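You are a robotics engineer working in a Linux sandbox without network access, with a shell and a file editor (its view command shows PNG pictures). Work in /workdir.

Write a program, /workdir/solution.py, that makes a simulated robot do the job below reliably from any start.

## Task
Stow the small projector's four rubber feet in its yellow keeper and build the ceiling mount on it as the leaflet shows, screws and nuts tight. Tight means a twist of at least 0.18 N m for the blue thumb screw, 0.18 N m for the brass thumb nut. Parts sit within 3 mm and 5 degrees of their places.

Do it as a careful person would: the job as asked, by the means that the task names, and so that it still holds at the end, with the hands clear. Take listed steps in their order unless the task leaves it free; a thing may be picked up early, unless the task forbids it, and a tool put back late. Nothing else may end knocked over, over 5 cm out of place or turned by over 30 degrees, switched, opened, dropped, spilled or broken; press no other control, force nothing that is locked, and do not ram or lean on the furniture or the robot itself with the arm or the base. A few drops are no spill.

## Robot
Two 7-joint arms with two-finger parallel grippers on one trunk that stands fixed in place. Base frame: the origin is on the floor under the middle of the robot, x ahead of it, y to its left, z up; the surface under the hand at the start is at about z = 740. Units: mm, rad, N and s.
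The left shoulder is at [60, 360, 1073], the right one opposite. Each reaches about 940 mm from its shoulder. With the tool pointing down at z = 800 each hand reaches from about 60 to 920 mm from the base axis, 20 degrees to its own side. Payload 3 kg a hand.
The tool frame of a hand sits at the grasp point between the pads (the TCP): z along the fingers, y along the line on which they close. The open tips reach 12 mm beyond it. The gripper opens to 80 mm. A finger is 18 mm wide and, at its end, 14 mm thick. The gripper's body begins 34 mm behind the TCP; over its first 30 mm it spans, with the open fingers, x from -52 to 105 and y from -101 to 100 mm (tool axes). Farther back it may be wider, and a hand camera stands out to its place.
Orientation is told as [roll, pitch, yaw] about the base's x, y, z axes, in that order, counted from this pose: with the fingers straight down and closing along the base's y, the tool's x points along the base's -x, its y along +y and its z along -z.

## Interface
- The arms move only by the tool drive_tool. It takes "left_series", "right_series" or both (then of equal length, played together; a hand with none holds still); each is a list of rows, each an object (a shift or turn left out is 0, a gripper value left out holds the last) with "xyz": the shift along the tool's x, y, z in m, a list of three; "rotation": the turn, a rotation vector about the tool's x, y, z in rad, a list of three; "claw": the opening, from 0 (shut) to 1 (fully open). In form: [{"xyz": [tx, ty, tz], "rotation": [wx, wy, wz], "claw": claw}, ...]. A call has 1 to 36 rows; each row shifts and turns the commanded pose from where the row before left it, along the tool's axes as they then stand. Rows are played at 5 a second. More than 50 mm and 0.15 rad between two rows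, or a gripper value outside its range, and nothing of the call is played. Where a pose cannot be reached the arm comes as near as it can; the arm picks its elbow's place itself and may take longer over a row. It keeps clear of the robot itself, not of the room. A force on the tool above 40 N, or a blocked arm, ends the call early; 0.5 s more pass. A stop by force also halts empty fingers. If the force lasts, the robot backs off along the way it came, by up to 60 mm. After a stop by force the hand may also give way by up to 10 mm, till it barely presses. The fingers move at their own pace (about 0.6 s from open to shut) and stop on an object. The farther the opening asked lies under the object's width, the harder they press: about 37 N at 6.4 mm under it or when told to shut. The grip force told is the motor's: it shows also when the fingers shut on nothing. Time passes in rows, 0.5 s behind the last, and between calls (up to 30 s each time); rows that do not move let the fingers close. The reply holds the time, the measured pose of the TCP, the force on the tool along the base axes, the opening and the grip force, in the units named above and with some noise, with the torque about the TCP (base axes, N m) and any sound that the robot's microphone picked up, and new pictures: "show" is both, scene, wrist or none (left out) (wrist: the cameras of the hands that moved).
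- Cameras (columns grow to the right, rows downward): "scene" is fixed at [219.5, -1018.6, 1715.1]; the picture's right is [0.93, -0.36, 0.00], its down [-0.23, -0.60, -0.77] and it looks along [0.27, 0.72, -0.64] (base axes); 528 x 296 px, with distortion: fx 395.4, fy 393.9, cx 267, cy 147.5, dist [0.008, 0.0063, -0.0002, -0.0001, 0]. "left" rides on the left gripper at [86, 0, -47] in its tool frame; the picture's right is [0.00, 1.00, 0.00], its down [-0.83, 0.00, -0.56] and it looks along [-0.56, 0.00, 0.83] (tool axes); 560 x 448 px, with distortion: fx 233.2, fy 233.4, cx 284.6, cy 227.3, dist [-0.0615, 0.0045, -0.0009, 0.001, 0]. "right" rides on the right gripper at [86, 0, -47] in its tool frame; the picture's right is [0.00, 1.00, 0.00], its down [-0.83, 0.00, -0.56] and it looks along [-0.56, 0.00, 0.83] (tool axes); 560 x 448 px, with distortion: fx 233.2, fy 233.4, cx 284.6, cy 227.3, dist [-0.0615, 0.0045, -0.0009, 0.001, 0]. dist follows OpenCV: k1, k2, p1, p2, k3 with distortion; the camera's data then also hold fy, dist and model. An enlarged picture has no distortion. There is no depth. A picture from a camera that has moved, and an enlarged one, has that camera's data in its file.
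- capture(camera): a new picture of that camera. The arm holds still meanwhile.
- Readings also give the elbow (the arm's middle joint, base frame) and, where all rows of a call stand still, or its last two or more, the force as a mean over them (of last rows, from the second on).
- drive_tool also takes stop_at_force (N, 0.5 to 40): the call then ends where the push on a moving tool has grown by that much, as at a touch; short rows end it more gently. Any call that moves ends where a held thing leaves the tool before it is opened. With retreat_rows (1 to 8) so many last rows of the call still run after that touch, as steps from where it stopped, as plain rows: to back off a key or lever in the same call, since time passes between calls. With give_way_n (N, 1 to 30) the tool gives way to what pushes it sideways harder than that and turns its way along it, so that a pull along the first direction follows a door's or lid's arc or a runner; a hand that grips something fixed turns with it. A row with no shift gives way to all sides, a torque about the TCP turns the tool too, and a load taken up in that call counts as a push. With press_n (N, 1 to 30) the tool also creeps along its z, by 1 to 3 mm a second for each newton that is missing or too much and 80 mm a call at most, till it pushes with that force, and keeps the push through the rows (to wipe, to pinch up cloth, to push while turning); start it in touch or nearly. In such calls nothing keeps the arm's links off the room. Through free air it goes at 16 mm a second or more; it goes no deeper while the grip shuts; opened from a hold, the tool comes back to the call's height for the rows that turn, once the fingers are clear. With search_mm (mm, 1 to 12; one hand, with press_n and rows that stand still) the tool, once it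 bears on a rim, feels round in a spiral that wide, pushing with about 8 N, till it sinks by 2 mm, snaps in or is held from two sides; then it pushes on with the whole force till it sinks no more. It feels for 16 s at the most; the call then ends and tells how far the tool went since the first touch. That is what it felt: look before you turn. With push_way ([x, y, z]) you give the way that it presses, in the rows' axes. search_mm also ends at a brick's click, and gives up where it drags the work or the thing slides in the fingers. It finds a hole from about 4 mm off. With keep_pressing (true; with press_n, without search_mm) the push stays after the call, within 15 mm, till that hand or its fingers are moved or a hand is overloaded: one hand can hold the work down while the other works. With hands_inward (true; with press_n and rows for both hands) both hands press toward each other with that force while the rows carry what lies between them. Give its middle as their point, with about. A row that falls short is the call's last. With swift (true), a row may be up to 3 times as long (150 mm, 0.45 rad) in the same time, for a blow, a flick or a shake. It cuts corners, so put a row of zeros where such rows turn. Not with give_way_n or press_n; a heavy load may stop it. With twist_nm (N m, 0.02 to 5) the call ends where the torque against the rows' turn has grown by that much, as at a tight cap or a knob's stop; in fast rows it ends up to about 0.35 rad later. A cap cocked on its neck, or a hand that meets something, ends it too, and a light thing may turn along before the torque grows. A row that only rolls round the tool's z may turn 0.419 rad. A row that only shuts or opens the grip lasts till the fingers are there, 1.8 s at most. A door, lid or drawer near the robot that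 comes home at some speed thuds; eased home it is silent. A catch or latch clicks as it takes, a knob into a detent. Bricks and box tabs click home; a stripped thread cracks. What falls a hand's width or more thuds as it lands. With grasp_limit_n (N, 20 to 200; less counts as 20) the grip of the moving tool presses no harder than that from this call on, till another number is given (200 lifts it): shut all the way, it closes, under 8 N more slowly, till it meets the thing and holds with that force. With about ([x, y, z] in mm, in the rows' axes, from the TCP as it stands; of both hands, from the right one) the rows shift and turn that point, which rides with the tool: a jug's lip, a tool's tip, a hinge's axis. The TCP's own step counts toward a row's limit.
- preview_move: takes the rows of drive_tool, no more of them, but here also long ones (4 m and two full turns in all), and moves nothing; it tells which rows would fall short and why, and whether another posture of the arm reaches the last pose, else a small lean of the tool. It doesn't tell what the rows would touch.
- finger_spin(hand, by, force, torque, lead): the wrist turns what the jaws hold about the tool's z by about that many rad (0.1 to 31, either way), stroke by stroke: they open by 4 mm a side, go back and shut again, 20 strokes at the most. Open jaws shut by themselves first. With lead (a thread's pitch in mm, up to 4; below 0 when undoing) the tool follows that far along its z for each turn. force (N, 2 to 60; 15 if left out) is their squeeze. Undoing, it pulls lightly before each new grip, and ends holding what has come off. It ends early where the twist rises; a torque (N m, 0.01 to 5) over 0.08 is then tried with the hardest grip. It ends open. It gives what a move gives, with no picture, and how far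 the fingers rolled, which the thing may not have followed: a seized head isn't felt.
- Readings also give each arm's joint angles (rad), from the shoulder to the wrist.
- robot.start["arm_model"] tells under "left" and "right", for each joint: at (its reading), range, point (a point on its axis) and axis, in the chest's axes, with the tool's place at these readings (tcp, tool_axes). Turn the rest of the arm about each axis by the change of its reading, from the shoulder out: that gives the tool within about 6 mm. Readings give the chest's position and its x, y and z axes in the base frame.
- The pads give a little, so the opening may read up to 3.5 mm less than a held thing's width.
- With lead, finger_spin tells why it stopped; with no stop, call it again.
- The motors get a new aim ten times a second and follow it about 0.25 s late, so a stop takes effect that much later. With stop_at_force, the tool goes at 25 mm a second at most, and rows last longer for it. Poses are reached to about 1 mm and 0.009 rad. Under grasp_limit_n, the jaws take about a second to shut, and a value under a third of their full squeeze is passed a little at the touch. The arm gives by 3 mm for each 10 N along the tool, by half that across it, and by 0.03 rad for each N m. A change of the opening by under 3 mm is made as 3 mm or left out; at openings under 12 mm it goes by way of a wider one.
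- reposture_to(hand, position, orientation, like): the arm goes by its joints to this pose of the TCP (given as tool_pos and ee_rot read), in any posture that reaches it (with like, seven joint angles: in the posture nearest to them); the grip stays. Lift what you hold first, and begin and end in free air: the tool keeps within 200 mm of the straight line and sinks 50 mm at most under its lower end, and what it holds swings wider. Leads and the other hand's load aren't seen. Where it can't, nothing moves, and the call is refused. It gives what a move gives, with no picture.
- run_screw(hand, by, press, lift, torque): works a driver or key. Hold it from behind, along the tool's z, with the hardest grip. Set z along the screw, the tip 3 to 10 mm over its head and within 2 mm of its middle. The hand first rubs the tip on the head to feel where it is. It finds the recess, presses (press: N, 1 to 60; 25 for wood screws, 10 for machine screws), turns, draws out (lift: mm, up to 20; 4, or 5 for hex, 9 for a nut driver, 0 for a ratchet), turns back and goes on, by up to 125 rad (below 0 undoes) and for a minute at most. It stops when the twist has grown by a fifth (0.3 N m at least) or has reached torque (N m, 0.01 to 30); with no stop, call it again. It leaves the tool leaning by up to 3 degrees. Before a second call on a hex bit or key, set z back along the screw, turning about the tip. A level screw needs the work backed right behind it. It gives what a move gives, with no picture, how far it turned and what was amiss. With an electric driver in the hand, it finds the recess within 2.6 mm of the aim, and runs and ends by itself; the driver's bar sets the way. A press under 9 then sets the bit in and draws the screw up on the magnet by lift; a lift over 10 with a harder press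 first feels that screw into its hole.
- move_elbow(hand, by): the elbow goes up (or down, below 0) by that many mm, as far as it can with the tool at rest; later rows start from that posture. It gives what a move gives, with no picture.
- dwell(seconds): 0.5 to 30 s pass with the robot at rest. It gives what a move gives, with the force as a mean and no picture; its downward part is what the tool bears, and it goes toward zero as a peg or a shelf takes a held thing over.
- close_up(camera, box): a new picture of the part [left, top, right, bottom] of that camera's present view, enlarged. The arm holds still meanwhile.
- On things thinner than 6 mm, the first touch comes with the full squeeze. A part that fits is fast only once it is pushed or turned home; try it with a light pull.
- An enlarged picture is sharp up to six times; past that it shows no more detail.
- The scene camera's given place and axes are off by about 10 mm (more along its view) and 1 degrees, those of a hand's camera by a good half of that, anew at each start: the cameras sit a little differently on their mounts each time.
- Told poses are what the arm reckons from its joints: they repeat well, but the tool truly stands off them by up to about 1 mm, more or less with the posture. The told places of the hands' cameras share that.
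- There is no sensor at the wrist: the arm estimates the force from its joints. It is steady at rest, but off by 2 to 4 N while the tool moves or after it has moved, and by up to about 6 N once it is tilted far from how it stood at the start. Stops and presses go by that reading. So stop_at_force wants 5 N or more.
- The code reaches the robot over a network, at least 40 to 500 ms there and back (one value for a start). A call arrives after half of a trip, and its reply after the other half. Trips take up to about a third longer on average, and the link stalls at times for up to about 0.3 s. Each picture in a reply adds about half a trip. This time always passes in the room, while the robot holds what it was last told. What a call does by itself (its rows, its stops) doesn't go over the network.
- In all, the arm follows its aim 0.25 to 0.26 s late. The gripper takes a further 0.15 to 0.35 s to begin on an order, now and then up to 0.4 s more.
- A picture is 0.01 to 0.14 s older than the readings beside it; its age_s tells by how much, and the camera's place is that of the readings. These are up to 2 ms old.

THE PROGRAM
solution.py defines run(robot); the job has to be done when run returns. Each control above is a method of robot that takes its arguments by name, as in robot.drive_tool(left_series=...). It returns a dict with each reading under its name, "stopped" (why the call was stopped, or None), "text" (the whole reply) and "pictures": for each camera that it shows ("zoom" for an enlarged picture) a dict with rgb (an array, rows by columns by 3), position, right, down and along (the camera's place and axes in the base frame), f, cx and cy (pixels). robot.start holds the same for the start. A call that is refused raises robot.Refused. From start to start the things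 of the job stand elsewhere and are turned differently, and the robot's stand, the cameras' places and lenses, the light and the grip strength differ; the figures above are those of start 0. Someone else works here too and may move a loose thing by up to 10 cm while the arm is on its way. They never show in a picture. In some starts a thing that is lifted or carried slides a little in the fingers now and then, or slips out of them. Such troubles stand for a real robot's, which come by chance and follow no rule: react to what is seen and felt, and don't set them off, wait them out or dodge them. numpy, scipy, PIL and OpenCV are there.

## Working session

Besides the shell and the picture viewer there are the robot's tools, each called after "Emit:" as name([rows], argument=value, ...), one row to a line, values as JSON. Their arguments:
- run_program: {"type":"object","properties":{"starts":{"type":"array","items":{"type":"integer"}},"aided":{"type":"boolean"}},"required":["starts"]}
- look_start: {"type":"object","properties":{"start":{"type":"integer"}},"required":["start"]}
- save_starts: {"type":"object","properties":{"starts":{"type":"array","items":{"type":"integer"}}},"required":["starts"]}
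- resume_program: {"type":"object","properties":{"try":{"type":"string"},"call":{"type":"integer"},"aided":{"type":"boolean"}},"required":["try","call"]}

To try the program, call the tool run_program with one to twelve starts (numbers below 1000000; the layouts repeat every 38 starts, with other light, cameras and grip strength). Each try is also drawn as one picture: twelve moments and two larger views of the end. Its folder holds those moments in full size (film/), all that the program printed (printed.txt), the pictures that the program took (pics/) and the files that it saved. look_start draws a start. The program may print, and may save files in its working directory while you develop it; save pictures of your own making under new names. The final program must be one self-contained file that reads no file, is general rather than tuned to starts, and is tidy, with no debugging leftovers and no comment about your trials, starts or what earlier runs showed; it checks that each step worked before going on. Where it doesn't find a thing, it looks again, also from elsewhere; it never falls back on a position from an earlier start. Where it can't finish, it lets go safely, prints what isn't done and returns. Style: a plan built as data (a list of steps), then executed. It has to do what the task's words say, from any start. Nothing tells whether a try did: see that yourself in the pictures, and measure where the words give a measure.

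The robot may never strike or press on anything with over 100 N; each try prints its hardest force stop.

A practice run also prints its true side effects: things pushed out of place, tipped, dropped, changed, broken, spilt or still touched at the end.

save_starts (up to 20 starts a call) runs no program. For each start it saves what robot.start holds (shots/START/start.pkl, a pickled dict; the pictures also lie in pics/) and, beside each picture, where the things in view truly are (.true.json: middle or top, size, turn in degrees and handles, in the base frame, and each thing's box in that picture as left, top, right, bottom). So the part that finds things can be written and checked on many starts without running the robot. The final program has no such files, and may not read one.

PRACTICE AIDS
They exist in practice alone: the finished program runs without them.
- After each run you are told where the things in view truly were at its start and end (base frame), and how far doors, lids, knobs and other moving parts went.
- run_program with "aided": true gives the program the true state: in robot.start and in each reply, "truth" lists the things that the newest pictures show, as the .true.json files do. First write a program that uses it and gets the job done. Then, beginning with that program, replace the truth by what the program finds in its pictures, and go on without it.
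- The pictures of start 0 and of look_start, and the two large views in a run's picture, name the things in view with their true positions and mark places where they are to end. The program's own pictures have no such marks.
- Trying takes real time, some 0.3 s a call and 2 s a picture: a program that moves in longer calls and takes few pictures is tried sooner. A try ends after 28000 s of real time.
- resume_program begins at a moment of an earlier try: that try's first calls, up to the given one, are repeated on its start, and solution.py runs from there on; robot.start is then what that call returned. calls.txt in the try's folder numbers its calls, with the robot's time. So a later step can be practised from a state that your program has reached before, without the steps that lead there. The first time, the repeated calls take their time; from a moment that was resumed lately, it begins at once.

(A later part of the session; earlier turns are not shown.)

```bash
cd /workdir && cat src/a_geometry.py src/b_models.py
```

```text
"""Stow a projector's rubber feet and build the ceiling mount on it.

Every part is described by a small solid model. The hand cameras are calibrated on the yellow keeper, the
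parts are found by colour and measured by fitting their models to edges, and a planner picks grasps that
are within reach and clear of everything on the table. Units: mm, rad, N.
"""
from collections import Counter, namedtuple
from contextlib import contextmanager, suppress
from dataclasses import dataclass
from itertools import chain

import cv2
import numpy as np
from scipy.optimize import least_squares
from scipy.spatial.transform import Rotation

cv2.setNumThreads(1)


# ---------------------------------------------------------------------------------------------- geometry

X, Y, Z = np.eye(3)
DOWN = np.diag([-1.0, 1.0, -1.0])
rad = np.radians


def unit(v):
    v = np.asarray(v, float)
    return v / np.maximum(np.linalg.norm(v, axis=-1, keepdims=True), 1e-12)


def dot(a, b):
    return (a * b).sum(-1)


def wrap(angle):
    return (angle + np.pi) % (2 * np.pi) - np.pi


def rotation(axis, angle):
    """Rotation matrices about one unit axis, for an angle or an array of angles."""
    k = np.array([[0, -axis[2], axis[1]], [axis[2], 0, -axis[0]], [-axis[1], axis[0], 0]], float)
    angle = np.asarray(angle, float)[..., None, None]
    return np.eye(3) + np.sin(angle) * k + (1 - np.cos(angle)) * (k @ k)


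def frame(position=(0, 0, 0), axes=np.eye(3)):
    axes, position = np.asarray(axes, float), np.asarray(position, float)
    pose = np.zeros(np.broadcast_shapes(axes.shape[:-2], position.shape[:-1]) + (4, 4))
    pose[..., :3, :3], pose[..., :3, 3], pose[..., 3, 3] = axes, position, 1
    return pose


def shift(x=0.0, y=0.0, z=0.0):
    return frame((x, y, z))


def turn(axis, angle):
    return frame(axes=rotation(axis, angle))


def inverse(pose):
    axes = np.swapaxes(pose[..., :3, :3], -1, -2)
    return frame(-(axes @ pose[..., :3, 3:])[..., 0], axes)


def apply(pose, points):
    return np.asarray(points, float) @ pose[:3, :3].T + pose[:3, 3]


def carried(poses, spheres):
    """Spheres (x, y, z, radius) given in a frame, for each of some poses of that frame."""
    points = spheres[..., :3] @ np.swapaxes(poses[:, :3, :3], 1, 2) + poses[:, None, :3, 3]
    return np.dstack([points, np.broadcast_to(spheres[..., 3], points.shape[:2])])


def from_twist(twist):
    return frame(twist[:3], Rotation.from_rotvec(twist[3:]).as_matrix())


def to_twist(pose):
    return np.r_[pose[:3, 3], Rotation.from_matrix(pose[:3, :3]).as_rotvec()]


def apart(a, b):
    """Distance and angle between two poses."""
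    twist = to_twist(inverse(a) @ b)
    return np.linalg.norm(twist[:3]), np.linalg.norm(twist[3:])


def between(a, b, share):
    return a @ from_twist(share * to_twist(inverse(a) @ b))


def angle_between(a, b):
    return np.arccos(np.clip(dot(unit(a), unit(b)), -1, 1))


def swing(a, b):
    """The shortest rotation that takes direction a to direction b."""
    axis = np.cross(unit(a), unit(b))
    if np.linalg.norm(axis) < 1e-9:
        axis = np.cross(a, [0.36, 0.48, 0.8])
    return rotation(unit(axis), angle_between(a, b))


def heading(pose):
    return np.arctan2(pose[1, 0], pose[0, 0])


def circle(x, y, radius):
    a = np.linspace(0, 2 * np.pi, 72, endpoint=False)
    return np.c_[x + radius * np.cos(a), y + radius * np.sin(a)]


def arc(x, y, radius, first, last):
    a = np.linspace(first, last, 16)
    return np.c_[x + radius * np.cos(a), y + radius * np.sin(a)]


def rectangle(half_x, half_y, corner=0.0):
    signs = [(1, 1), (-1, 1), (-1, -1), (1, -1)]
    if not corner:
        return np.array(signs) * [half_x, half_y]
    return np.vstack([arc(sx * (half_x - corner), sy * (half_y - corner), corner, k * np.pi / 2, (k + 1) * np.pi / 2)
                      for k, (sx, sy) in enumerate(signs)])


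def slot(line, radius):
    """The outline round a line of points."""
    line = np.asarray(line, float)
    ways = unit(np.gradient(line, axis=0))
    right = radius * np.c_[ways[:, 1], -ways[:, 0]]
    first, last = np.arctan2(*right[[0, -1]].T[::-1])
    return np.vstack([line + right, arc(*line[-1], radius, last, last + np.pi),
                      (line - right)[::-1], arc(*line[0], radius, first + np.pi, first + 2 * np.pi)])


class Solids:
    """A set of upright prisms with rounded corners (boxes and cylinders), each in a frame of its own."""

    SIDES = np.arange(16) * np.pi / 8
    NORMALS = np.vstack([np.c_[np.cos(SIDES), np.sin(SIDES), np.zeros(16)], Z, -Z])

    def __init__(self, poses=(), sizes=()):
        self.poses = np.reshape(poses, (-1, 4, 4)).astype(float)
        self.sizes = np.reshape(sizes, (-1, 4)).astype(float)  # three half sizes and the corner radius

    def __len__(self):
        return len(self.sizes)

    def __add__(self, other):
        return Solids(np.vstack([self.poses, other.poses]), np.vstack([self.sizes, other.sizes]))

    def moved(self, pose):
        return Solids(pose @ self.poses, self.sizes)

    def local(self, points):
        return (points[None] - self.poses[:, None, :3, 3]) @ self.poses[:, :3, :3]

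    def distances(self, points):
        """Signed distance from each solid (rows) to each point (columns)."""
        over = np.abs(self.local(np.asarray(points, float))) - self.sizes[:, None, :3]
        corner = self.sizes[:, None, 3]
        x, y, z = over[..., 0] + corner, over[..., 1] + corner, over[..., 2]
        side = np.hypot(np.maximum(x, 0), np.maximum(y, 0)) + np.minimum(np.maximum(x, y), 0) - corner
        return np.hypot(np.maximum(side, 0), np.maximum(z, 0)) + np.minimum(np.maximum(side, z), 0)

    def distance(self, points):
        return self.distances(points).min(0, initial=1e3)

    def near(self, point, radius):
        keep = self.distances([point])[:, 0] < radius
        return Solids(self.poses[keep], self.sizes[keep])

    def bounds(self):
        """The lowest and the highest corner of a box in base axes round each solid."""
        axes, corner = self.poses[:, :3, :3], self.sizes[:, 3:]
        core = self.sizes[:, :3] - corner * [1, 1, 0]
        half = (np.abs(axes) @ core[..., None])[..., 0] + corner * np.hypot(axes[..., 0], axes[..., 1])
        return self.poses[:, :3, 3] - half, self.poses[:, :3, 3] + half

    def room(self, spheres, most):
        """The narrowest gap, up to most, between the solids and each group of spheres (groups x spheres x 4)."""
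        flat = spheres.reshape(-1, 4)
        gaps = np.full(len(flat), float(most))
        low, high = (np.ascontiguousarray((flat[:, :3] + side * (flat[:, 3:] + most)).T) for side in (-1, 1))
        starts, ends = self.bounds()
        for k in np.flatnonzero(((starts < high.max(1, initial=-1e9)) & (ends > low.min(1, initial=1e9))).all(1)):
            near = np.flatnonzero(low[2] < ends[k, 2])
            for axis in (0, 1):
                near = near[(low[axis, near] < ends[k, axis]) & (high[axis, near] > starts[k, axis])]
            gap = Solids(self.poses[k], self.sizes[k]).distances(flat[near, :3])[0] - flat[near, 3]
            gaps[near] = np.minimum(gaps[near], gap)
        return gaps.reshape(spheres.shape[:2]).min(1, initial=most)

    def hits(self, eye, points, shrink=0.25):
        """For each ray from the eye to a point, the share of its length at which it first meets a solid."""
        if not len(self) or not len(points):
            return np.full(len(points), np.inf)
        corner = self.sizes[:, 3:]
        core = np.c_[self.sizes[:, :2] - corner, self.sizes[:, 2]]
        reach = core @ np.abs(self.NORMALS).T + 0.98 * corner * (self.NORMALS[:, 2] == 0) - shrink
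        origin = self.local(np.array([eye]))
        room = (reach[:, None] - origin @ self.NORMALS.T).astype(np.float32)
        rate = ((self.local(points) - origin) @ self.NORMALS.T).astype(np.float32)
        rate[np.abs(rate) < 1e-6] = 1e-6
        share = room / rate
        enter = np.where(rate < 0, share, 0).max(-1)
        leave = np.where(rate > 0, share, np.inf).min(-1)
        return np.where((enter < leave) & (enter > 0), enter, np.inf).min(0)

    def hulls(self):
        """The corner points of each solid."""
        a = self.SIDES + np.pi / 16
        way = np.c_[np.cos(a), np.sin(a)]
        corner = self.sizes[:, None, 3:]
        ring = np.sign(way) * (self.sizes[:, None, :2] - corner) + corner * way
        height = np.broadcast_to(self.sizes[:, None, 2:3], ring.shape[:2] + (1,))
        points = np.hstack([np.dstack([ring, height]), np.dstack([ring, -height])])
        return points @ np.swapaxes(self.poses[:, :3, :3], 1, 2) + self.poses[:, None, :3, 3]


def block(low, high, corner=0.0, at=np.eye(4)):
    low, high = np.array(low, float), np.array(high, float)
    return Solids(at @ frame((low + high) / 2), np.r_[(high - low) / 2, corner])


def cylinder(radius, z0, z1, at=np.eye(4)):
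    return block((-radius, -radius, z0), (radius, radius, z1), radius, at)


class Shape:
    """A rigid model: solids that hide and collide, and the edges that show in a picture."""

    def __init__(self, spacing=1.5):
        self.spacing = spacing
        self.solids = Solids()
        self.edges = np.zeros((0, 13))  # point, tangent, the two face normals, 1 if rounded
        self.cones = []

    def add(self, *solids):
        self.solids = sum(solids, self.solids)
        return self

    def edge(self, at, points, tangents, one, other, rounded=False):
        vectors = [np.broadcast_to(v, points.shape) @ at[:3, :3].T for v in (tangents, one, other)]
        self.edges = np.vstack([self.edges, np.c_[np.hstack([apply(at, points)] + vectors), [rounded] * len(points)]])

    def lathe(self, profile, at=np.eye(4), solid=True):
        """A turned body. The profile lists (radius, height) with the material on its left; a third figure is the
        radius of a rounded edge, which shows only as an outline."""
        fillets = [corner[2] if len(corner) > 2 else 0 for corner in profile]
        profile = np.array([corner[:2] for corner in profile], float)
        ways = unit(np.diff(profile, axis=0))
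        for corner, fillet, before, after in zip(profile[1:-1], fillets[1:], ways, ways[1:]):
            if before[0] * after[1] - before[1] * after[0] > 0.4:
                r, z = corner + 0.27 * fillet * (after - before)
                a = np.linspace(0, 2 * np.pi, max(20, int(2 * np.pi * r / self.spacing)), endpoint=False)
                out = np.c_[np.cos(a), np.sin(a), 0 * a]
                self.edge(at, r * out + z * Z, np.cross(Z, out), before[1] * out - before[0] * Z,
                          after[1] * out - after[0] * Z, fillet > 0)
        for (r0, z0), (r1, z1), low, high in zip(profile, profile[1:], fillets, fillets[1:]):
            if z1 - z0 > 1.2:
                self.cones.append((at, r0, z0 + low, r1, z1 - high))
            if solid and z1 > z0:
                self.add(cylinder(min(r0, r1), z0 + 0.3 * low, z1 - 0.3 * high, at))
        return self

    def wall(self, outline, z0, z1, at=np.eye(4), hole=False, foot=True):
        """The edges of an outline (anticlockwise) drawn out from z0 to z1; a hole shows only its near rim."""
        outline = np.asarray(outline, float)
        outline = outline[np.linalg.norm(outline - np.roll(outline, 1, 0), axis=1) > 1e-6]
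        steps = np.roll(outline, -1, 0) - outline
        lengths = np.linalg.norm(steps, axis=1)
        ends = np.cumsum(lengths)
        count = max(16, int(ends[-1] / self.spacing))
        along = (np.arange(count) + 0.5) * ends[-1] / count
        k = np.searchsorted(ends, along)
        ways = np.c_[unit(steps), 0 * lengths]
        points = np.c_[outline[k], 0 * k] + ways[k] * (along - ends[k] + lengths[k])[:, None]
        out = np.cross(ways, Z)
        self.edge(at, points + z1 * Z, ways[k], Z, Z if hole else out[k])
        if foot:
            self.edge(at, points + z0 * Z, ways[k], -Z, -Z if hole else out[k])
        if not hole and z1 - z0 > 4:
            heights = np.arange(z0 + 1, z1 - 0.5, self.spacing)
            for i in np.flatnonzero(np.cross(np.roll(ways, 1, 0), ways)[:, 2] > 0.6):
                self.edge(at, np.r_[outline[i], 0] + heights[:, None] * Z, Z, out[i - 1], out[i])
        return self

    def box(self, low, high, corner=0.0, at=np.eye(4), foot=True):
        low, high = np.array(low, float), np.array(high, float)
        outline = rectangle(*(high - low)[:2] / 2, corner) + (high + low)[:2] / 2
        return self.wall(outline, low[2], high[2], at, foot=foot).add(block(low, high, corner, at))

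    def include(self, other, at=np.eye(4)):
        e = other.edges
        turned = [e[:, k:k + 3] @ at[:3, :3].T for k in (3, 6, 9)]
        self.edges = np.vstack([self.edges, np.hstack([apply(at, e[:, :3])] + turned + [e[:, 12:]])])
        self.cones += [(at @ cone[0],) + cone[1:] for cone in other.cones]
        return self.add(other.solids.moved(at))

    def facing(self, eye):
        """Points and tangents of the edges and outlines that face an eye given in the model's frame."""
        e = self.edges
        sight = unit(eye - e[:, :3])
        one, other = dot(sight, e[:, 6:9]), dot(sight, e[:, 9:12])
        seen = (np.maximum(one, other) > 0.03) & ((e[:, 12] == 0) | (np.minimum(one, other) < 0))
        found = [e[seen, :6]]
        for at, r0, z0, r1, z1 in self.cones:
            x, y, z = apply(inverse(at), eye)
            touch = (r0 + (z - z0) * (r1 - r0) / (z1 - z0)) / max(np.hypot(x, y), 1e-6)
            if abs(touch) < 0.9:
                count = max(1, int((z1 - z0) / self.spacing * 1.5))
                share = (np.arange(count)[:, None] + 0.5) / count
                for a in np.arctan2(y, x) + np.array([-1, 1]) * np.arccos(touch):
                    low, high = apply(at, [[r * np.cos(a), r * np.sin(a), h] for r, h in ((r0, z0), (r1, z1))])
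                    found.append(np.c_[low + share * (high - low), np.tile(unit(high - low), (count, 1))])
        found = np.vstack(found)
        return found[:, :3], found[:, 3:]
# ------------------------------------------------------------------------------------------------ models

SOCKETS = [(100, 72), (100, -72), (-100, -72), (-100, 72)]
RINGS = [(x, -82.4) for x in (-54, -18, 18, 54)]
DECK, PLATEAU, RING_FLOOR, SOCKET_FLOOR = 80.0, 88.0, 82.0, 89.0
ARM_TOP, DISC_TOP, STUD_X = 108.0, 111.0, 56.0
CHEEK, PIN_HEIGHT = 18.6, 27.0
SPINS = turn(Z, np.arange(24) * np.pi / 12)
HALVES, FIXED = SPINS[::12], SPINS[:1]


def keeper_shape():
    shape = Shape(1.5).box((-69, -95.4, RING_FLOOR - 0.5), (69, -69.4, RING_FLOOR), foot=False)
    for x, y in RINGS:
        shape.lathe([(11.77, 0), (11.77, 5.8), (9.68, 5.8), (9.68, 5)], shift(x, y, RING_FLOOR), solid=False)
        shape.add(cylinder(11.77, 0, 5.8, shift(x, y, RING_FLOOR)))
    return shape


def projector_shape():
    shape = keeper_shape().add(block((-130, -105, 0), (130, 105, DECK - 3), 14),
                               block((-126, -101, DECK - 3), (126, 101, DECK), 14),
                               block((-77.5, -56, DECK), (77.5, 56, PLATEAU), 10),
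                               cylinder(35, 105, 127, shift(72, 0, 42) @ turn(X, np.pi / 2)))
    for x, y in SOCKETS:
        shape.lathe([(12.75, DECK), (12.75, 93.8, 0.6), (9.8, 93.8), (9.8, 93)], shift(x, y), solid=False)
        shape.add(cylinder(12.75, DECK, SOCKET_FLOOR, shift(x, y)))
        for k in range(8):
            shape.add(block((9.3, -4.5, SOCKET_FLOOR), (12.3, 4.5, 94), 0, shift(x, y) @ turn(Z, k * np.pi / 4)))
        for radius in (4.8, 2.65):
            shape.wall(circle(x, y, radius), SOCKET_FLOOR, 89.3, hole=True, foot=False)
    return shape


def foot_shape():
    return Shape(1.0).lathe([(0, 0), (8.2, 0, 1.5), (8.2, 16.8, 2.0), (0, 16.8)])


def spacer_shape():
    return Shape(1.0).lathe([(2.75, 1), (2.75, 0), (8.28, 0, 1.2), (8.28, 16.1), (5.4, 16.1), (4.65, 18.6),
                             (2.75, 18.6), (2.75, 17.6)])


def screw_shape():
    return Shape(1.0).lathe([(0, -22.3), (1.7, -22.3), (2.25, -21.4), (2.25, 0), (8.4, 0), (8.4, 2.1), (4.9, 2.1), (4.9, 7),
                             (12.7, 7, 0.9), (12.7, 19, 0.9), (0, 19)])


def nut_shape():
    return Shape(1.0).lathe([(3, 1), (3, 0), (7.2, 0), (7.2, 5.4), (13.05, 5.4), (12.55, 15.9), (3, 15.9), (3, 15)])


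def pin_shape():
    return Shape(1.0).lathe([(0, -46), (1.7, -46), (3.55, -42), (3.55, 0), (9, 0), (9, 3), (7.45, 7), (7.45, 22),
                             (9, 26), (9, 29), (8, 30), (0, 30)])


def arm_shape():
    hole, width = np.array([44.0, 72.0]), 11.5
    a, quarter = np.arctan2(hole[1], hole[0]), np.pi / 2
    shape = Shape(1.5).wall(np.vstack([arc(hole[0], -hole[1], width, -a - quarter, quarter - a), [[width / np.sin(a), 0]],
                                       arc(*hole, width, a - quarter, a + quarter),
                                       arc(0, 0, width, a + quarter, 3 * quarter - a)]), -3, 0)
    for side in (-1, 1):
        end = hole * [1, side]
        shape.wall(circle(*end, 6), -3, 0, hole=True).wall(slot([0.24 * end, 0.75 * end], 2.6), -3, 0, hole=True)
        shape.add(block((-width, -width, -3), (np.hypot(*hole) + width, width, 0), width, turn(Z, side * a)))
    return shape.lathe([(2.95, 0), (2.95, 14.7), (2.35, 15.5), (0, 15.5)]).add(block((-5, -7, -20), (5, 7, -3)))


def disc_shape():
    shape = Shape(2.0).lathe([(0, -3), (75, -3), (75, 0), (0, 0)])
    for half in (np.eye(4), turn(Z, np.pi)):
        cheek = half @ turn(X, np.pi / 2)
        shape.wall(circle(STUD_X, 0, 4.3), -3, 0, half, hole=True)
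        shape.wall(np.vstack([[[-18.5, 0], [18.5, 0]], arc(0, 27, 18.5, 0, np.pi)]), 15.7, CHEEK, cheek)
        shape.wall(circle(0, PIN_HEIGHT, 4.5), 15.7, CHEEK, cheek, hole=True)
        shape.add(block((-18.5, 0, 15.7), (18.5, 27, CHEEK), 0, cheek), cylinder(18.5, 15.7, CHEEK, cheek @ shift(y=27)))
        shape.box((15.7, -15.7, 0), (18.5, 15.7, 12), at=half)
        radii = np.linspace(36.3, 63, 9)
        for middle in (52, 78, 104, 130):
            a = rad(middle - 0.72 * (radii - 49.5))
            shape.wall(slot(np.c_[radii * np.cos(a), radii * np.sin(a)], 2.95), -3, 0, half, hole=True)
    return shape


def post_shape():
    shape = Shape(2.0).box((-45, -25, 77), (45, 25, 88), 7).box((-14.8, -14.8, 0), (14.8, 14.8, 77))
    for x in (-32, 32):
        shape.wall(slot([(x, -9), (x, 9)], 3.5), 77, 88, hole=True)
    return shape.wall(circle(0, 0, 4.6), -14.8, 14.8, shift(z=PIN_HEIGHT) @ turn(X, np.pi / 2), hole=True)


def screw_tray_shape():
    shape = Shape(3.0).box((-76.2, -95.1, 0), (76.2, 95.1, 7))
    for y in (-69, -23, 23, 69):
        shape.lathe([(7.3, 7), (7.3, 32.2), (3.4, 32.2), (3.4, 31)], shift(48.4, y)).add(cylinder(2.5, 7, 12, shift(1, y)))
    return shape.add(cylinder(2.5, 7, 12, shift(-49, 23)), cylinder(2.5, 7, 12, shift(-49, 69)),
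                     block((-34, -63, 7), (-11, -42, 26)))


def arm_tray_shape():
    shape = Shape(3.0).box((-94.8, -71.8, 0), (94.8, 71.8, 6.2))
    for x, y in rectangle(72, 57.7):
        shape.lathe([(8.8, 6.2), (8.8, 24), (5.2, 24), (5.2, 26.6), (0, 26.6)], shift(x, y))
    return shape


def stand_shape():
    shape = Shape(2.0).box((-35, -35, 0), (35, 35, 6.3)).wall(rectangle(18.4, 18.4), 6.3, 17.4, foot=False)
    return shape.wall(rectangle(16, 16), 6.3, 17.4, hole=True, foot=False).add(
        *(block((16, -18.4, 6.3), (18.4, 18.4, 17.4), 0, side) for side in SPINS[::6]))


def leaflet_shape():
    board = turn(Y, rad(27))
    return Shape(6.0).wall(rectangle(150, 212) + [150, 0], -1, 0, board @ turn(Y, -np.pi / 2), foot=False).add(
        block((0, -212, 0), (6, 212, 300), 0, board))


def balls(low, high, radius):
    """Spheres (x, y, z, radius) that line a box from inside."""
    steps = [np.linspace(a + radius, b - radius, int(np.ceil((b - a - 2 * radius) / (1.5 * radius))) + 1)
             for a, b in zip(low, high)]
    index = np.indices([len(s) for s in steps]).reshape(3, -1).T
    index = index[((index == 0) | (index == index.max(0))).any(1)]
    return np.c_[np.array([s[k] for s, k in zip(steps, index.T)]).T, np.full(len(index), radius)]


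FINGER_BOXES = [((-8.8, 0, -6), (8.8, 14, 12.2), 3.5), ((-10, 3, -22), (10, 21, -6), 6), ((-11, 5, -36), (11, 27, -20), 7)]
FINGER = np.vstack([balls(*box) for box in FINGER_BOXES])
PALM = np.vstack([balls((-26, -102, -58), (26, 102, -34), 12), balls((-32, -102, -102), (32, 102, -50), 22),
                  balls((-54, -18, -82), (-26, 18, -44), 12), balls((68, -24, -70), (107, 24, -29), 12),
                  [[38, 0, -76, 18], [58, 0, -66, 18], [0, 0, -120, 48], [0, 0, -160, 50], [0, 0, -215, 55]]])


def finger_balls(gap):
    return np.vstack([(FINGER + [0, gap / 2, 0, 0]) * [1, side, 1, 1] for side in (1, -1)])


def hand_solids(gap):
    """What hides the view of the hand's own camera."""
    return sum((block(low, high, 0, turn(Z, half) @ shift(y=gap / 2)) for low, high, _ in FINGER_BOXES
                for half in (0, np.pi)), block((-26, -102, -100), (26, 102, -34)))


PAD_MIDDLE, TIP = 3.4, 12.2  # along the tool's z
JAW_PLAY = 9.0  # how much wider than a thing the jaws open
Grip = namedtuple('Grip', 'tool width cost square')


def grips(centre, width, angles, backs=(0,), cost=0.0, about=FIXED, square=True):
    """Grips that close along y on a centre: they lean about y by the angles and may be drawn back a little."""
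    return [Grip(frame(centre) @ spun @ turn(Y, rad(angle)) @ frame(axes=DOWN) @ shift(z=-PAD_MIDDLE - back),
                 width, cost + (back / 8) ** 2, square and angle == 0) for spun in about for angle in angles for back in backs]


class Kind:
    """What all things of one sort share: shape, colour, symmetries, grips and the ways to lie.

    leans: how it rests on a level surface; tilts: how else it may be found; painted: the heights between which it
    has its colour; holds: the grips to try (a kind without any stands level on the table).
    """

    def __init__(self, name, shape, colour, turns=FIXED, holds=(), leans=((Y, 0),), tilts=(), painted=(-99, 130)):
        self.name, self.shape, self.colour, self.turns = name, shape, colour, turns
        self.grips = [grip for grip in holds if shape.solids.room(
            carried(grip.tool[None], np.vstack([PALM, finger_balls(grip.width + JAW_PLAY)])), 2)[0] > 1]
        self.round = len(turns) > 2
        self.proof = 0.62 if holds else 0.5  # the merit from which a find counts
        corners = shape.solids.hulls().reshape(-1, 3)
        self.middle = (corners.min(0) + corners.max(0)) / 2
        self.radius = np.linalg.norm(corners - self.middle, axis=1).max()
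        self.rests = [self.resting(turn(axis, rad(angle))) for axis, angle in leans]
        leans = np.array([turn(axis, rad(angle)) for axis, angle in [*leans, *tilts]])
        self.attitudes = (SPINS[:, None] @ leans).reshape(-1, 4, 4)
        low, high = corners.min(0), corners.max(0)
        margin, count = 6 + self.radius / 20, int(np.clip(2 * self.radius, 60, 240))
        points = np.random.default_rng(0).uniform(low - margin, high + margin, (30000, 3))
        distance = shape.solids.distance(points)
        skin = np.vstack([shape.edges[::1 + len(shape.edges) // 80, :3], points[np.abs(distance + 0.3) < 0.3][:30]])
        self.balls = np.c_[skin, np.zeros(len(skin))]
        distance = np.maximum(distance, np.maximum(painted[0] - points[:, 2], points[:, 2] - painted[1]))
        self.inner = points[distance < -0.4][:count]  # points that have its colour, and points around it that don't
        if high[2] - low[2] < 50 and not self.round:
            points[:, 2] = np.median(self.inner[:, 2])
            distance = shape.solids.distance(points)
        self.outer = points[(distance > 3) & (distance < margin)][:count]

    def resting(self, lean):
        """The leaning pose that has the middle over the origin and the lowest point at height zero."""
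        x, y, _ = apply(lean, self.middle)
        return shift(-x, -y, -self.shape.solids.moved(lean).bounds()[0][:, 2].min()) @ lean


AROUND = range(-135, 136, 15)
STANDS_OR_LIES = ((Y, 0), (Y, 90))
TUMBLED = ((Y, 180), (Y, 45), (Y, 135))
QUARTER = turn(Z, [np.pi / 2])


def end_grips(low, high, backs):
    """Grips on the two ends of a turned part, to get it out of a narrow place."""
    return grips((0, 0, (low + high) / 2), high - low, [0], backs, 0.5, turn(X, [np.pi / 2, -np.pi / 2]), square=False)


FOOT = Kind('rubber foot', foot_shape(), 'dark', SPINS,
            grips((0, 0, 11.5), 16.4, AROUND, (2, 4.5, 7.5)) + end_grips(0, 16.8, (2.5, 6)), STANDS_OR_LIES)
SPACER = Kind('spacer', spacer_shape(), 'white', SPINS,
              grips((0, 0, 11), 16.7, AROUND, (2, 4.5, 7.5)) + end_grips(0, 18.6, (2.5, 6)), STANDS_OR_LIES, TUMBLED)
SCREW = Kind('thumb screw', screw_shape(), 'blue', SPINS,
             grips((0, 0, 13), 25.8, AROUND, (0, 3, 6)) + end_grips(-22.3, 19, (0, 3.5)),
             ((Y, 90),), ((Y, 0), (Y, 70), (Y, 110), (Y, 180)), (7, 19))
NUT = Kind('thumb nut', nut_shape(), 'yellow', SPINS,
           grips((0, 0, 10.5), 26.4, AROUND, (1, 3.5, 6)) + end_grips(0, 15.9, (1, 5, 9)), STANDS_OR_LIES, TUMBLED)
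PIN = Kind('locking pin', pin_shape(), 'red', SPINS, grips((0, 0, 15), 16.0, AROUND, (0, 3, 6)),
           ((Y, 82.6),), ((Y, 90),), (0, 30))
ARM = Kind('mount arm', arm_shape(), 'white', FIXED,
           grips((0, 0, 9), 5.9, [0], [1.5], about=SPINS) + grips((0, 0, 12.5), 5.9, [-20, 20], cost=0.3, about=SPINS[::2])
           + grips((0, 0, 13.8), 5.9, [-40, 40], cost=0.8, about=SPINS[::2]),
           ((Y, 18.6),), ((Y, 0), (X, 10), (X, -10)), (-3, 0))
DISC = Kind('mount disc', disc_shape(), 'white', HALVES,
            grips((0, 0, 30), 37.2, range(-60, 61, 10))
            + grips((0, 17.1, 24), 37.0, range(-60, 61, 15), cost=1.5, about=QUARTER)
            + grips((0, -17.1, 24), 37.0, range(-60, 61, 15), cost=1.5, about=QUARTER))
POST = Kind('drop post', post_shape(), 'white', HALVES,
            grips((0, 0, 81), 50.0, range(-30, 31, 10)) + grips((24, 0, 82.5), 50.0, range(30, 136, 15), cost=0.3)
            + grips((-24, 0, 82.5), 50.0, range(-135, -29, 15), cost=0.3)
            + grips((0, 0, 60), 29.6, [-120, -105, -90, -75, -60, 60, 75, 90, 105, 120], [6], 0.2, QUARTER),
            ((Y, 0), (X, 82.4), (Y, 68.6)), ((X, 36), (Y, 36), (Y, 180)))
PROJECTOR = Kind('projector', projector_shape(), 'dark', painted=(70, 80))
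KEEPER = Kind('keeper', keeper_shape(), 'yellow')
SCREW_TRAY = Kind('screw tray', screw_tray_shape(), 'grey')
ARM_TRAY = Kind('arm tray', arm_tray_shape(), 'grey', HALVES)
STAND = Kind('post stand', stand_shape(), 'grey', HALVES)
LEAFLET = Kind('leaflet', leaflet_shape(), 'white')
STOCK = {LEAFLET: 1, DISC: 1, ARM: 2, POST: 1, SCREW_TRAY: 1, ARM_TRAY: 1, STAND: 1, PIN: 1, SCREW: 4, NUT: 2, SPACER: 4,
         FOOT: 4}


# For dragging the projector: grips on each of its sockets, and points all round its sides.
SOCKET_GRIPS = [grips((x, y, 91), 28.5, [0], about=SPINS[::2]) + grips((x, y, 94), 28.5, [-40, -20, 20, 40], about=SPINS[::2])
                for x, y in SOCKETS]
LABEL = block((-42, -18, PLATEAU), (42, 18, PLATEAU + 10))
FLANKS = Shape(10.0).box((-130, -105, 4), (130, 105, 76), 14).box((37, -127, 4), (107, -105, 40)).edges[:, :4] * [1, 1, 1, 0]
```

```bash
cd /workdir && cat src/d_arm.py src/e_hand.py src/f_scene.py
```

```text
# -------------------------------------------------------------------------------------------- kinematics

def spin(axis, angle, v):
    c, s = np.cos(angle)[..., None], np.sin(angle)[..., None]
    return v * c + np.cross(axis, v) * s + axis * (v @ axis)[..., None] * (1 - c)


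def angle_about(axis, a, b):
    return np.arctan2(np.cross(a, b) @ axis, dot(a, b) - (a @ axis) * (b @ axis))


def two_turns(first, second, p, q):
    """Both pairs of angles about two square axes that take p to q (second, then first); NaN where none does."""
    a, b = q @ first, p @ second
    rest = dot(p, p) - a * a - b * b
    rest = np.sqrt(np.where(rest >= 0, rest, np.nan)) * np.reshape([1, -1], (2,) + (1,) * rest.ndim)
    middle = a[..., None] * first + b[..., None] * second + rest[..., None] * np.cross(first, second)
    return angle_about(first, middle, q), angle_about(second, p, middle)


class Arm:
    """A seven-joint arm whose first three axes meet in the shoulder and whose fifth and sixth in the wrist."""

    def __init__(self, model, chest):
        self.zero = np.array(model['at'])
        self.low, self.high = np.array(model['range']).T
        self.points, self.axes = apply(chest, model['point']), unit(model['axis']) @ chest[:3, :3].T
        self.tool_at_zero = chest @ frame(model['tcp'], np.array(model['tool_axes']).T)
        self.shoulder, self.elbow, self.wrist = self.points[[1, 3, 5]]
        self.easy = np.array([0, 0.3, 0, 1.8, 0, 1.1, (self.low[6] + self.high[6]) / 2])

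    def links(self, joints):
        """How each link has moved from the model's posture."""
        poses = [np.eye(4)]
        for k, (point, axis) in enumerate(zip(self.points, self.axes)):
            axes = rotation(axis, joints[..., k] - self.zero[k])
            poses.append(poses[-1] @ frame(point - axes @ point, axes))
        return poses[1:]

    def tool(self, joints):
        return self.links(joints)[6] @ self.tool_at_zero

    def balls(self, joints):
        """Spheres round the forearm and the wrist (postures x spheres x 4)."""
        links = self.links(joints)
        groups = [(3, [self.elbow + share * (self.wrist - self.elbow) for share in (0, 0.25, 0.5, 0.75)], 85),
                  (4, [self.wrist + side * self.axes[5] for side in (-80, -40, 0, 40, 80)], 60)]
        found = [(np.array(points) @ np.swapaxes(links[k][:, :3, :3], 1, 2) + links[k][:, None, :3, 3], radius)
                 for k, points, radius in groups]
        return np.hstack([np.dstack([points, np.full(points.shape[:2], radius)]) for points, radius in found])

    def strain(self, joints):
        """A cost that grows towards the joints' limits and the stretched elbow; infinite beyond them."""
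        room = np.minimum(joints - self.low, self.high - joints)
        room[..., 3] = np.minimum(room[..., 3], joints[..., 3] - 0.58)
        cost = (12 * np.maximum(0.45 - room, 0) ** 2 + [.1, .05, .15, .03, .12, .03, .05] * (joints - self.easy) ** 2).sum(-1)
        return np.where((room > 0.06).all(-1), cost, np.inf)

    def postures(self, poses, near=None, pull=0.0):
        """The easiest posture for each tool pose (pull weighs the way from the near one) and its cost."""
        e, s, w = self.axes, self.shoulder, self.wrist
        moves = poses @ inverse(self.tool_at_zero)
        last = np.linspace(self.low[6] + 0.1, self.high[6] - 0.1, np.clip(10000 // (len(poses) + 1), 56, 560)) - self.zero[6]
        shoulder = ((s - moves[:, :3, 3])[:, None] @ moves[:, :3, :3])
        shoulder = spin(e[6], last, shoulder - self.points[6]) + self.points[6] - w
        upper, fore = s - self.elbow, w - self.elbow
        bend = (upper @ upper + fore @ fore - dot(shoulder, shoulder)) / (2 * np.linalg.norm(upper) * np.linalg.norm(fore))
        fourth = wrap(angle_about(e[3], fore, -upper) + np.pi - np.arccos(np.where(np.abs(bend) < 1, bend, np.nan)))
        fifth, sixth = two_turns(e[4], e[5], shoulder, spin(e[3], -fourth, upper) - fore)
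        outer = self.in_range(np.stack(np.broadcast_arrays(fourth, fifth, sixth, last), -1), 3)
        valid = ((outer > self.low[3:]) & (outer < self.high[3:])).all(-1)
        which, outer = np.nonzero(valid)[1], outer[valid]
        seen = []
        for v in e[2], e[1]:
            for k in range(3, 7):
                v = spin(e[k], self.zero[k] - outer[:, k - 3], v)
            seen.append((moves[which, :3, :3] @ v[..., None])[..., 0])
        first, second = two_turns(e[0], e[1], np.broadcast_to(e[2], seen[0].shape), seen[0])
        third = angle_about(e[2], e[1], spin(e[1], -second, spin(e[0], -first, seen[1])))
        inner = self.in_range(np.stack([first, second, third], -1), 0).reshape(-1, 3)
        joints, which = np.c_[inner, np.vstack([outer, outer])], np.r_[which, which]
        cost = self.strain(joints) + (pull * ((joints - near) ** 2).sum(-1) if pull else 0)
        order = np.argsort(-np.nan_to_num(cost, nan=np.inf, posinf=np.inf))
        best, costs = np.tile(self.easy, (len(poses), 1)), np.full(len(poses), np.inf)
        order = order[np.isfinite(cost[order])]
        best[which[order]], costs[which[order]] = joints[order], cost[order]
        return best, costs

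    def posture(self, pose):
        return self.postures(pose[None])[0][0]

    def in_range(self, changes, first):
        span = slice(first, first + changes.shape[-1])
        middle = (self.low[span] + self.high[span]) / 2
        return middle + wrap(self.zero[span] + changes - middle)


# ------------------------------------------------------------------------------------------------- hands

class Setback(Exception):
    """A step did not go as planned and has to be thought over."""

    thing = None  # what has to be looked for anew


class Blocked(Setback):
    """No clear way was found; nothing has moved."""


class Lost(Setback):
    """A thing is not where it was thought to be."""

    def __init__(self, thing, text='is not seen where it should be'):
        super().__init__(f'the {thing.kind.name} {text}')
        self.thing = thing


def camera_pose(picture):
    left, _, right = np.linalg.svd(np.array([picture['right'], picture['down'], picture['along']]).T)
    return frame(picture['position'], left @ right)


class Hand:
    """One arm with its gripper and camera."""

    def __init__(self, robot, side, readings):
        self.robot, self.side, self.readings = robot, side, readings
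        self.arm = Arm(readings['arm_model'][side], frame(readings['chest position'], np.array(readings['chest axes']).T))
        picture = readings['pictures'][side]
        self.mount = inverse(self.pose) @ camera_pose(picture)
        self.wide = View(picture, np.eye(4))
        self.bulge = picture['dist'][0]
        found = hues(picture['rgb']).reshape(-1, 3)
        self.wood = np.median(found[(found[:, 0] - found[:, 1] > 0.45) & (found[:, 2] > 3.9)], 0)
        self.aim = self.pose  # where the next rows are taken to start
        self.load = self.grip = self.hold = None  # the thing in the jaws, how it was taken and its pose in the tool
        outward = 1 if side == 'left' else -1
        self.home = self.arm.posture(frame([380, 470 * outward, 1100], DOWN))

    def reading(self, name):
        return np.array(self.readings[f'{self.side}_{name}'], float)

    @property
    def pose(self):
        return frame(self.reading('tool_pos'), Rotation.from_euler('xyz', self.reading('ee_rot')).as_matrix() @ DOWN)

    @property
    def joints(self):
        return self.reading('joint angles')

    @property
    def gap(self):
        return float(self.reading('finger_gap'))

    @property
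    def empty(self):
        return self.gap < 1.2

    @property
    def fits(self):
        """Whether the shut jaws are as wide as the grip should make them."""
        return abs(self.gap - self.grip.width + 1) < 3.5

    @property
    def askew(self):
        return bool(self.load) and not self.fits

    def call(self, control, **arguments):
        try:
            reply = getattr(self.robot, control)(**arguments)
        except self.robot.Refused as refusal:
            raise Blocked(f'{control} was refused: {refusal}') from None
        self.readings.update(reply)
        if control in ('reposture_to', 'finger_spin') or reply.get('stopped') or 'press_n' in arguments:
            self.aim = self.pose
        if self.load:
            self.load.pose = self.pose @ self.hold
        return reply

    def play(self, rows, **options):
        """Play rows; tells why they were stopped, if they were."""
        for k in range(0, len(rows), 36):
            stopped = self.call('drive_tool', **{f'{self.side}_series': rows[k:k + 36]}, **options)['stopped']
            if stopped:
                return stopped

    def move(self, *poses, step=40.0, rest=0, **options):
        """Go through the poses in straight lines, step mm to the row, then stand still for some rows."""
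        rows, here = [], between(self.aim, self.pose, 0.6)
        for pose in poses:
            first = here
            distance, angle = apart(first, pose)
            count = max(1, int(np.ceil(max(distance / step, angle / 0.13))))
            for k in range(1, count + 1):
                there = between(first, pose, k / count)
                twist, here = to_twist(inverse(here) @ there), there
                rows.append({'xyz': (twist[:3] / 1000).tolist(), 'rotation': twist[3:].tolist()})
        self.aim = here
        stopped = self.play(rows + [{'xyz': [0, 0, 0]}] * rest, **options)
        if apart(self.aim, self.pose)[0] > 6:
            self.aim = self.pose
            return stopped or 'it fell short'
        return stopped

    def reposture(self, joints):
        pose = self.arm.tool(joints)
        angles = Rotation.from_matrix(pose[:3, :3] @ DOWN).as_euler('xyz')
        stopped = self.call('reposture_to', hand=self.side, position=pose[:3, 3].tolist(), orientation=angles.tolist(),
                            like=joints.tolist())['stopped']
        if stopped:
            raise Setback(f'the {self.side} arm was stopped: {stopped}')

    def jaws(self, gap, **options):
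        self.play([{'claw': float(np.clip(gap / 80, 0, 1))}], **options)

    def press(self, way, force, **options):
        """Creep along a direction until the tool pushes with a force."""
        self.play([{'xyz': [0, 0, 0]}] * 8, press_n=force, push_way=(way @ self.pose[:3, :3]).tolist(), **options)

    def zoom(self, box):
        picture = self.call('close_up', camera=self.side, box=[int(round(v)) for v in box])['pictures']['zoom']
        return View(picture, self.pose @ self.mount, hand_solids(self.gap).moved(self.pose), self.wood)

    def panorama(self):
        """Enlarged views of all that the camera sees beyond the fingers."""
        tile = self.wide.size / 3
        return [self.zoom(np.r_[corner * tile, (corner + 1) * tile]) for corner in np.indices((3, 2)).reshape(2, -1).T]

    def look(self, point, radius):
        """An enlarged view of a ball in the room, or None where the camera does not face it."""
        local, lens = apply(inverse(self.pose @ self.mount), point), self.wide
        slope = local[:2] / max(local[2], 1.0)
        middle = lens.centre + lens.focal * slope * (1 + self.bulge * min(slope @ slope, 3))
        if not lens.inside(middle, 0):
            return None
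        half = lens.size / 2 * np.clip(2 * radius * lens.focal / local[2] / lens.size[1], 1 / 6, 1)
        middle = np.clip(middle, half, lens.size - half)
        return self.zoom(np.r_[middle - half, middle + half])


# ------------------------------------------------------------------------------------------------- scene

Site = namedtuple('Site', 'pose way depth marks')  # where a thing goes, how it goes in and what has to be seen


class Thing:
    def __init__(self, kind, pose):
        self.kind, self.pose = kind, pose
        self.seat = None  # the seat that it has been put in
        self.fast = False  # whether it has been pressed home or screwed tight there
        self.turned = 0.0  # by how much it has been screwed

    @property
    def solids(self):
        return self.kind.shape.solids.moved(self.pose)

    @property
    def middle(self):
        return apply(self.pose, self.kind.middle)

    def gap_to(self, other):
        return other.solids.distance(apply(self.pose, self.kind.balls[:, :3])).min()


class Scene:
    """What is known of the things on the table."""

    def __init__(self, table):
        self.table = table
        self.things = []
        self.free = np.zeros((0, 3))  # points of the table that were seen bare, each with the bare radius round it
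        self.outline = rectangle(2000, 2000)  # of the table, anticlockwise
        self.unknown = Solids()  # keeps the hands off what has not been found yet

    def all(self, kind):
        return [thing for thing in self.things if thing.kind is kind]

    def loose(self, kind=None):
        return [thing for thing in self.things if thing.kind.grips and not thing.seat and kind in (None, thing.kind)]

    @property
    def projector(self):
        return self.all(PROJECTOR)[0]

    def missing(self, kind):
        return STOCK[kind] - len(self.all(kind))

    def layer(self, height, near=200.0):
        """The room up to some height over the table, from some distance ahead of the robot on."""
        return block((near, -2000, self.table - 60), (2000, 2000, self.table + height))

    def level(self, pose):
        return frame(np.r_[pose[:2, 3], self.table], rotation(Z, heading(pose)))

    def solids(self, *but):
        return sum((thing.solids for thing in self.things if thing not in but), self.layer(0, -200))

    def over_table(self, points, margin=0.0):
        inside = np.ones(len(points), bool)
        for corner, way in zip(self.outline, unit(np.roll(self.outline, -1, 0) - self.outline)):
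            inside &= (points[:, :2] - corner) @ [-way[1], way[0]] > margin
        return inside

    def riders(self):
        """The things that stand on the projector."""
        local = [np.abs(apply(inverse(self.projector.pose), thing.middle) - [0, 0, 140]) for thing in self.things]
        return [thing for thing, place in zip(self.things, local)
                if (place < [130, 105, 60]).all() and thing.kind is not PROJECTOR]

    def assembly(self):
        """The projector with what has been built onto it, as one model."""
        shape = Shape().include(PROJECTOR.shape)
        for thing in self.things:
            if thing.seat:
                shape.include(thing.kind.shape, inverse(self.projector.pose) @ thing.pose)
        return shape

    def place(self, thing, pose):
        if thing.kind is PROJECTOR:
            for rider in self.riders():
                rider.pose = pose @ inverse(thing.pose) @ rider.pose
        thing.pose = pose

    @contextmanager
    def supposing(self, without, pose=None):
        """For a while, leave out some things and have the projector at another pose."""
        things, poses = self.things, [thing.pose for thing in self.things]
        self.things = [thing for thing in things if thing not in without]
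        self.place(self.projector, self.projector.pose if pose is None else pose)
        try:
            yield
        finally:
            self.things = things
            for thing, kept in zip(things, poses):
                thing.pose = kept

    def anchor(self, seat):
        """The thing that is in a seat (the projector for no seat)."""
        return next((thing for thing in self.things if thing.seat is seat), None) if seat else self.projector

    def site(self, seat):
        """Where a seat is now, going by the things that bear its marks."""
        base = self.projector.pose
        marks = np.array([apply(self.anchor(by).pose @ inverse(by.pose) if by and self.anchor(by) else base, point)
                          for by, point in seat.marks])
        planned = apply(base, [point for _, point in seat.marks])
        twist = angle_about(Z, planned[-1] - planned[0], marks[-1] - marks[0]) if len(marks) > 1 else 0.0
        change = frame(marks.mean(0)) @ turn(Z, twist) @ frame(-planned.mean(0)) @ base
        return Site(change @ seat.pose, change[:3, :3] @ seat.way, seat.depth, marks)

    def sits(self, thing, seat):
        """Whether a thing is in a seat; one that is not fast yet may stand out by the tight stretch."""
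        site, spare = self.site(seat), 0 if thing.fast else seat.tight
        off = thing.middle - apply(site.pose, thing.kind.middle)
        return (-2.5 < -off @ site.way < 2.2 + spare and np.linalg.norm(np.cross(off, site.way)) < (4.0 if spare else 2.8)
                and twist_between(thing.kind, thing.pose, site.pose) < rad(20 if spare else 4.5))

    def intruders(self, seat):
        """The loose things that are in a seat or on the way into it."""
        site = self.site(seat)
        way_in = carried(frame(-np.outer(np.linspace(0, site.depth + 8, 8), site.way)) @ site.pose, seat.kind.balls)
        return [thing for thing in self.loose() if thing.solids.room(way_in, 2).min() < 2]
```

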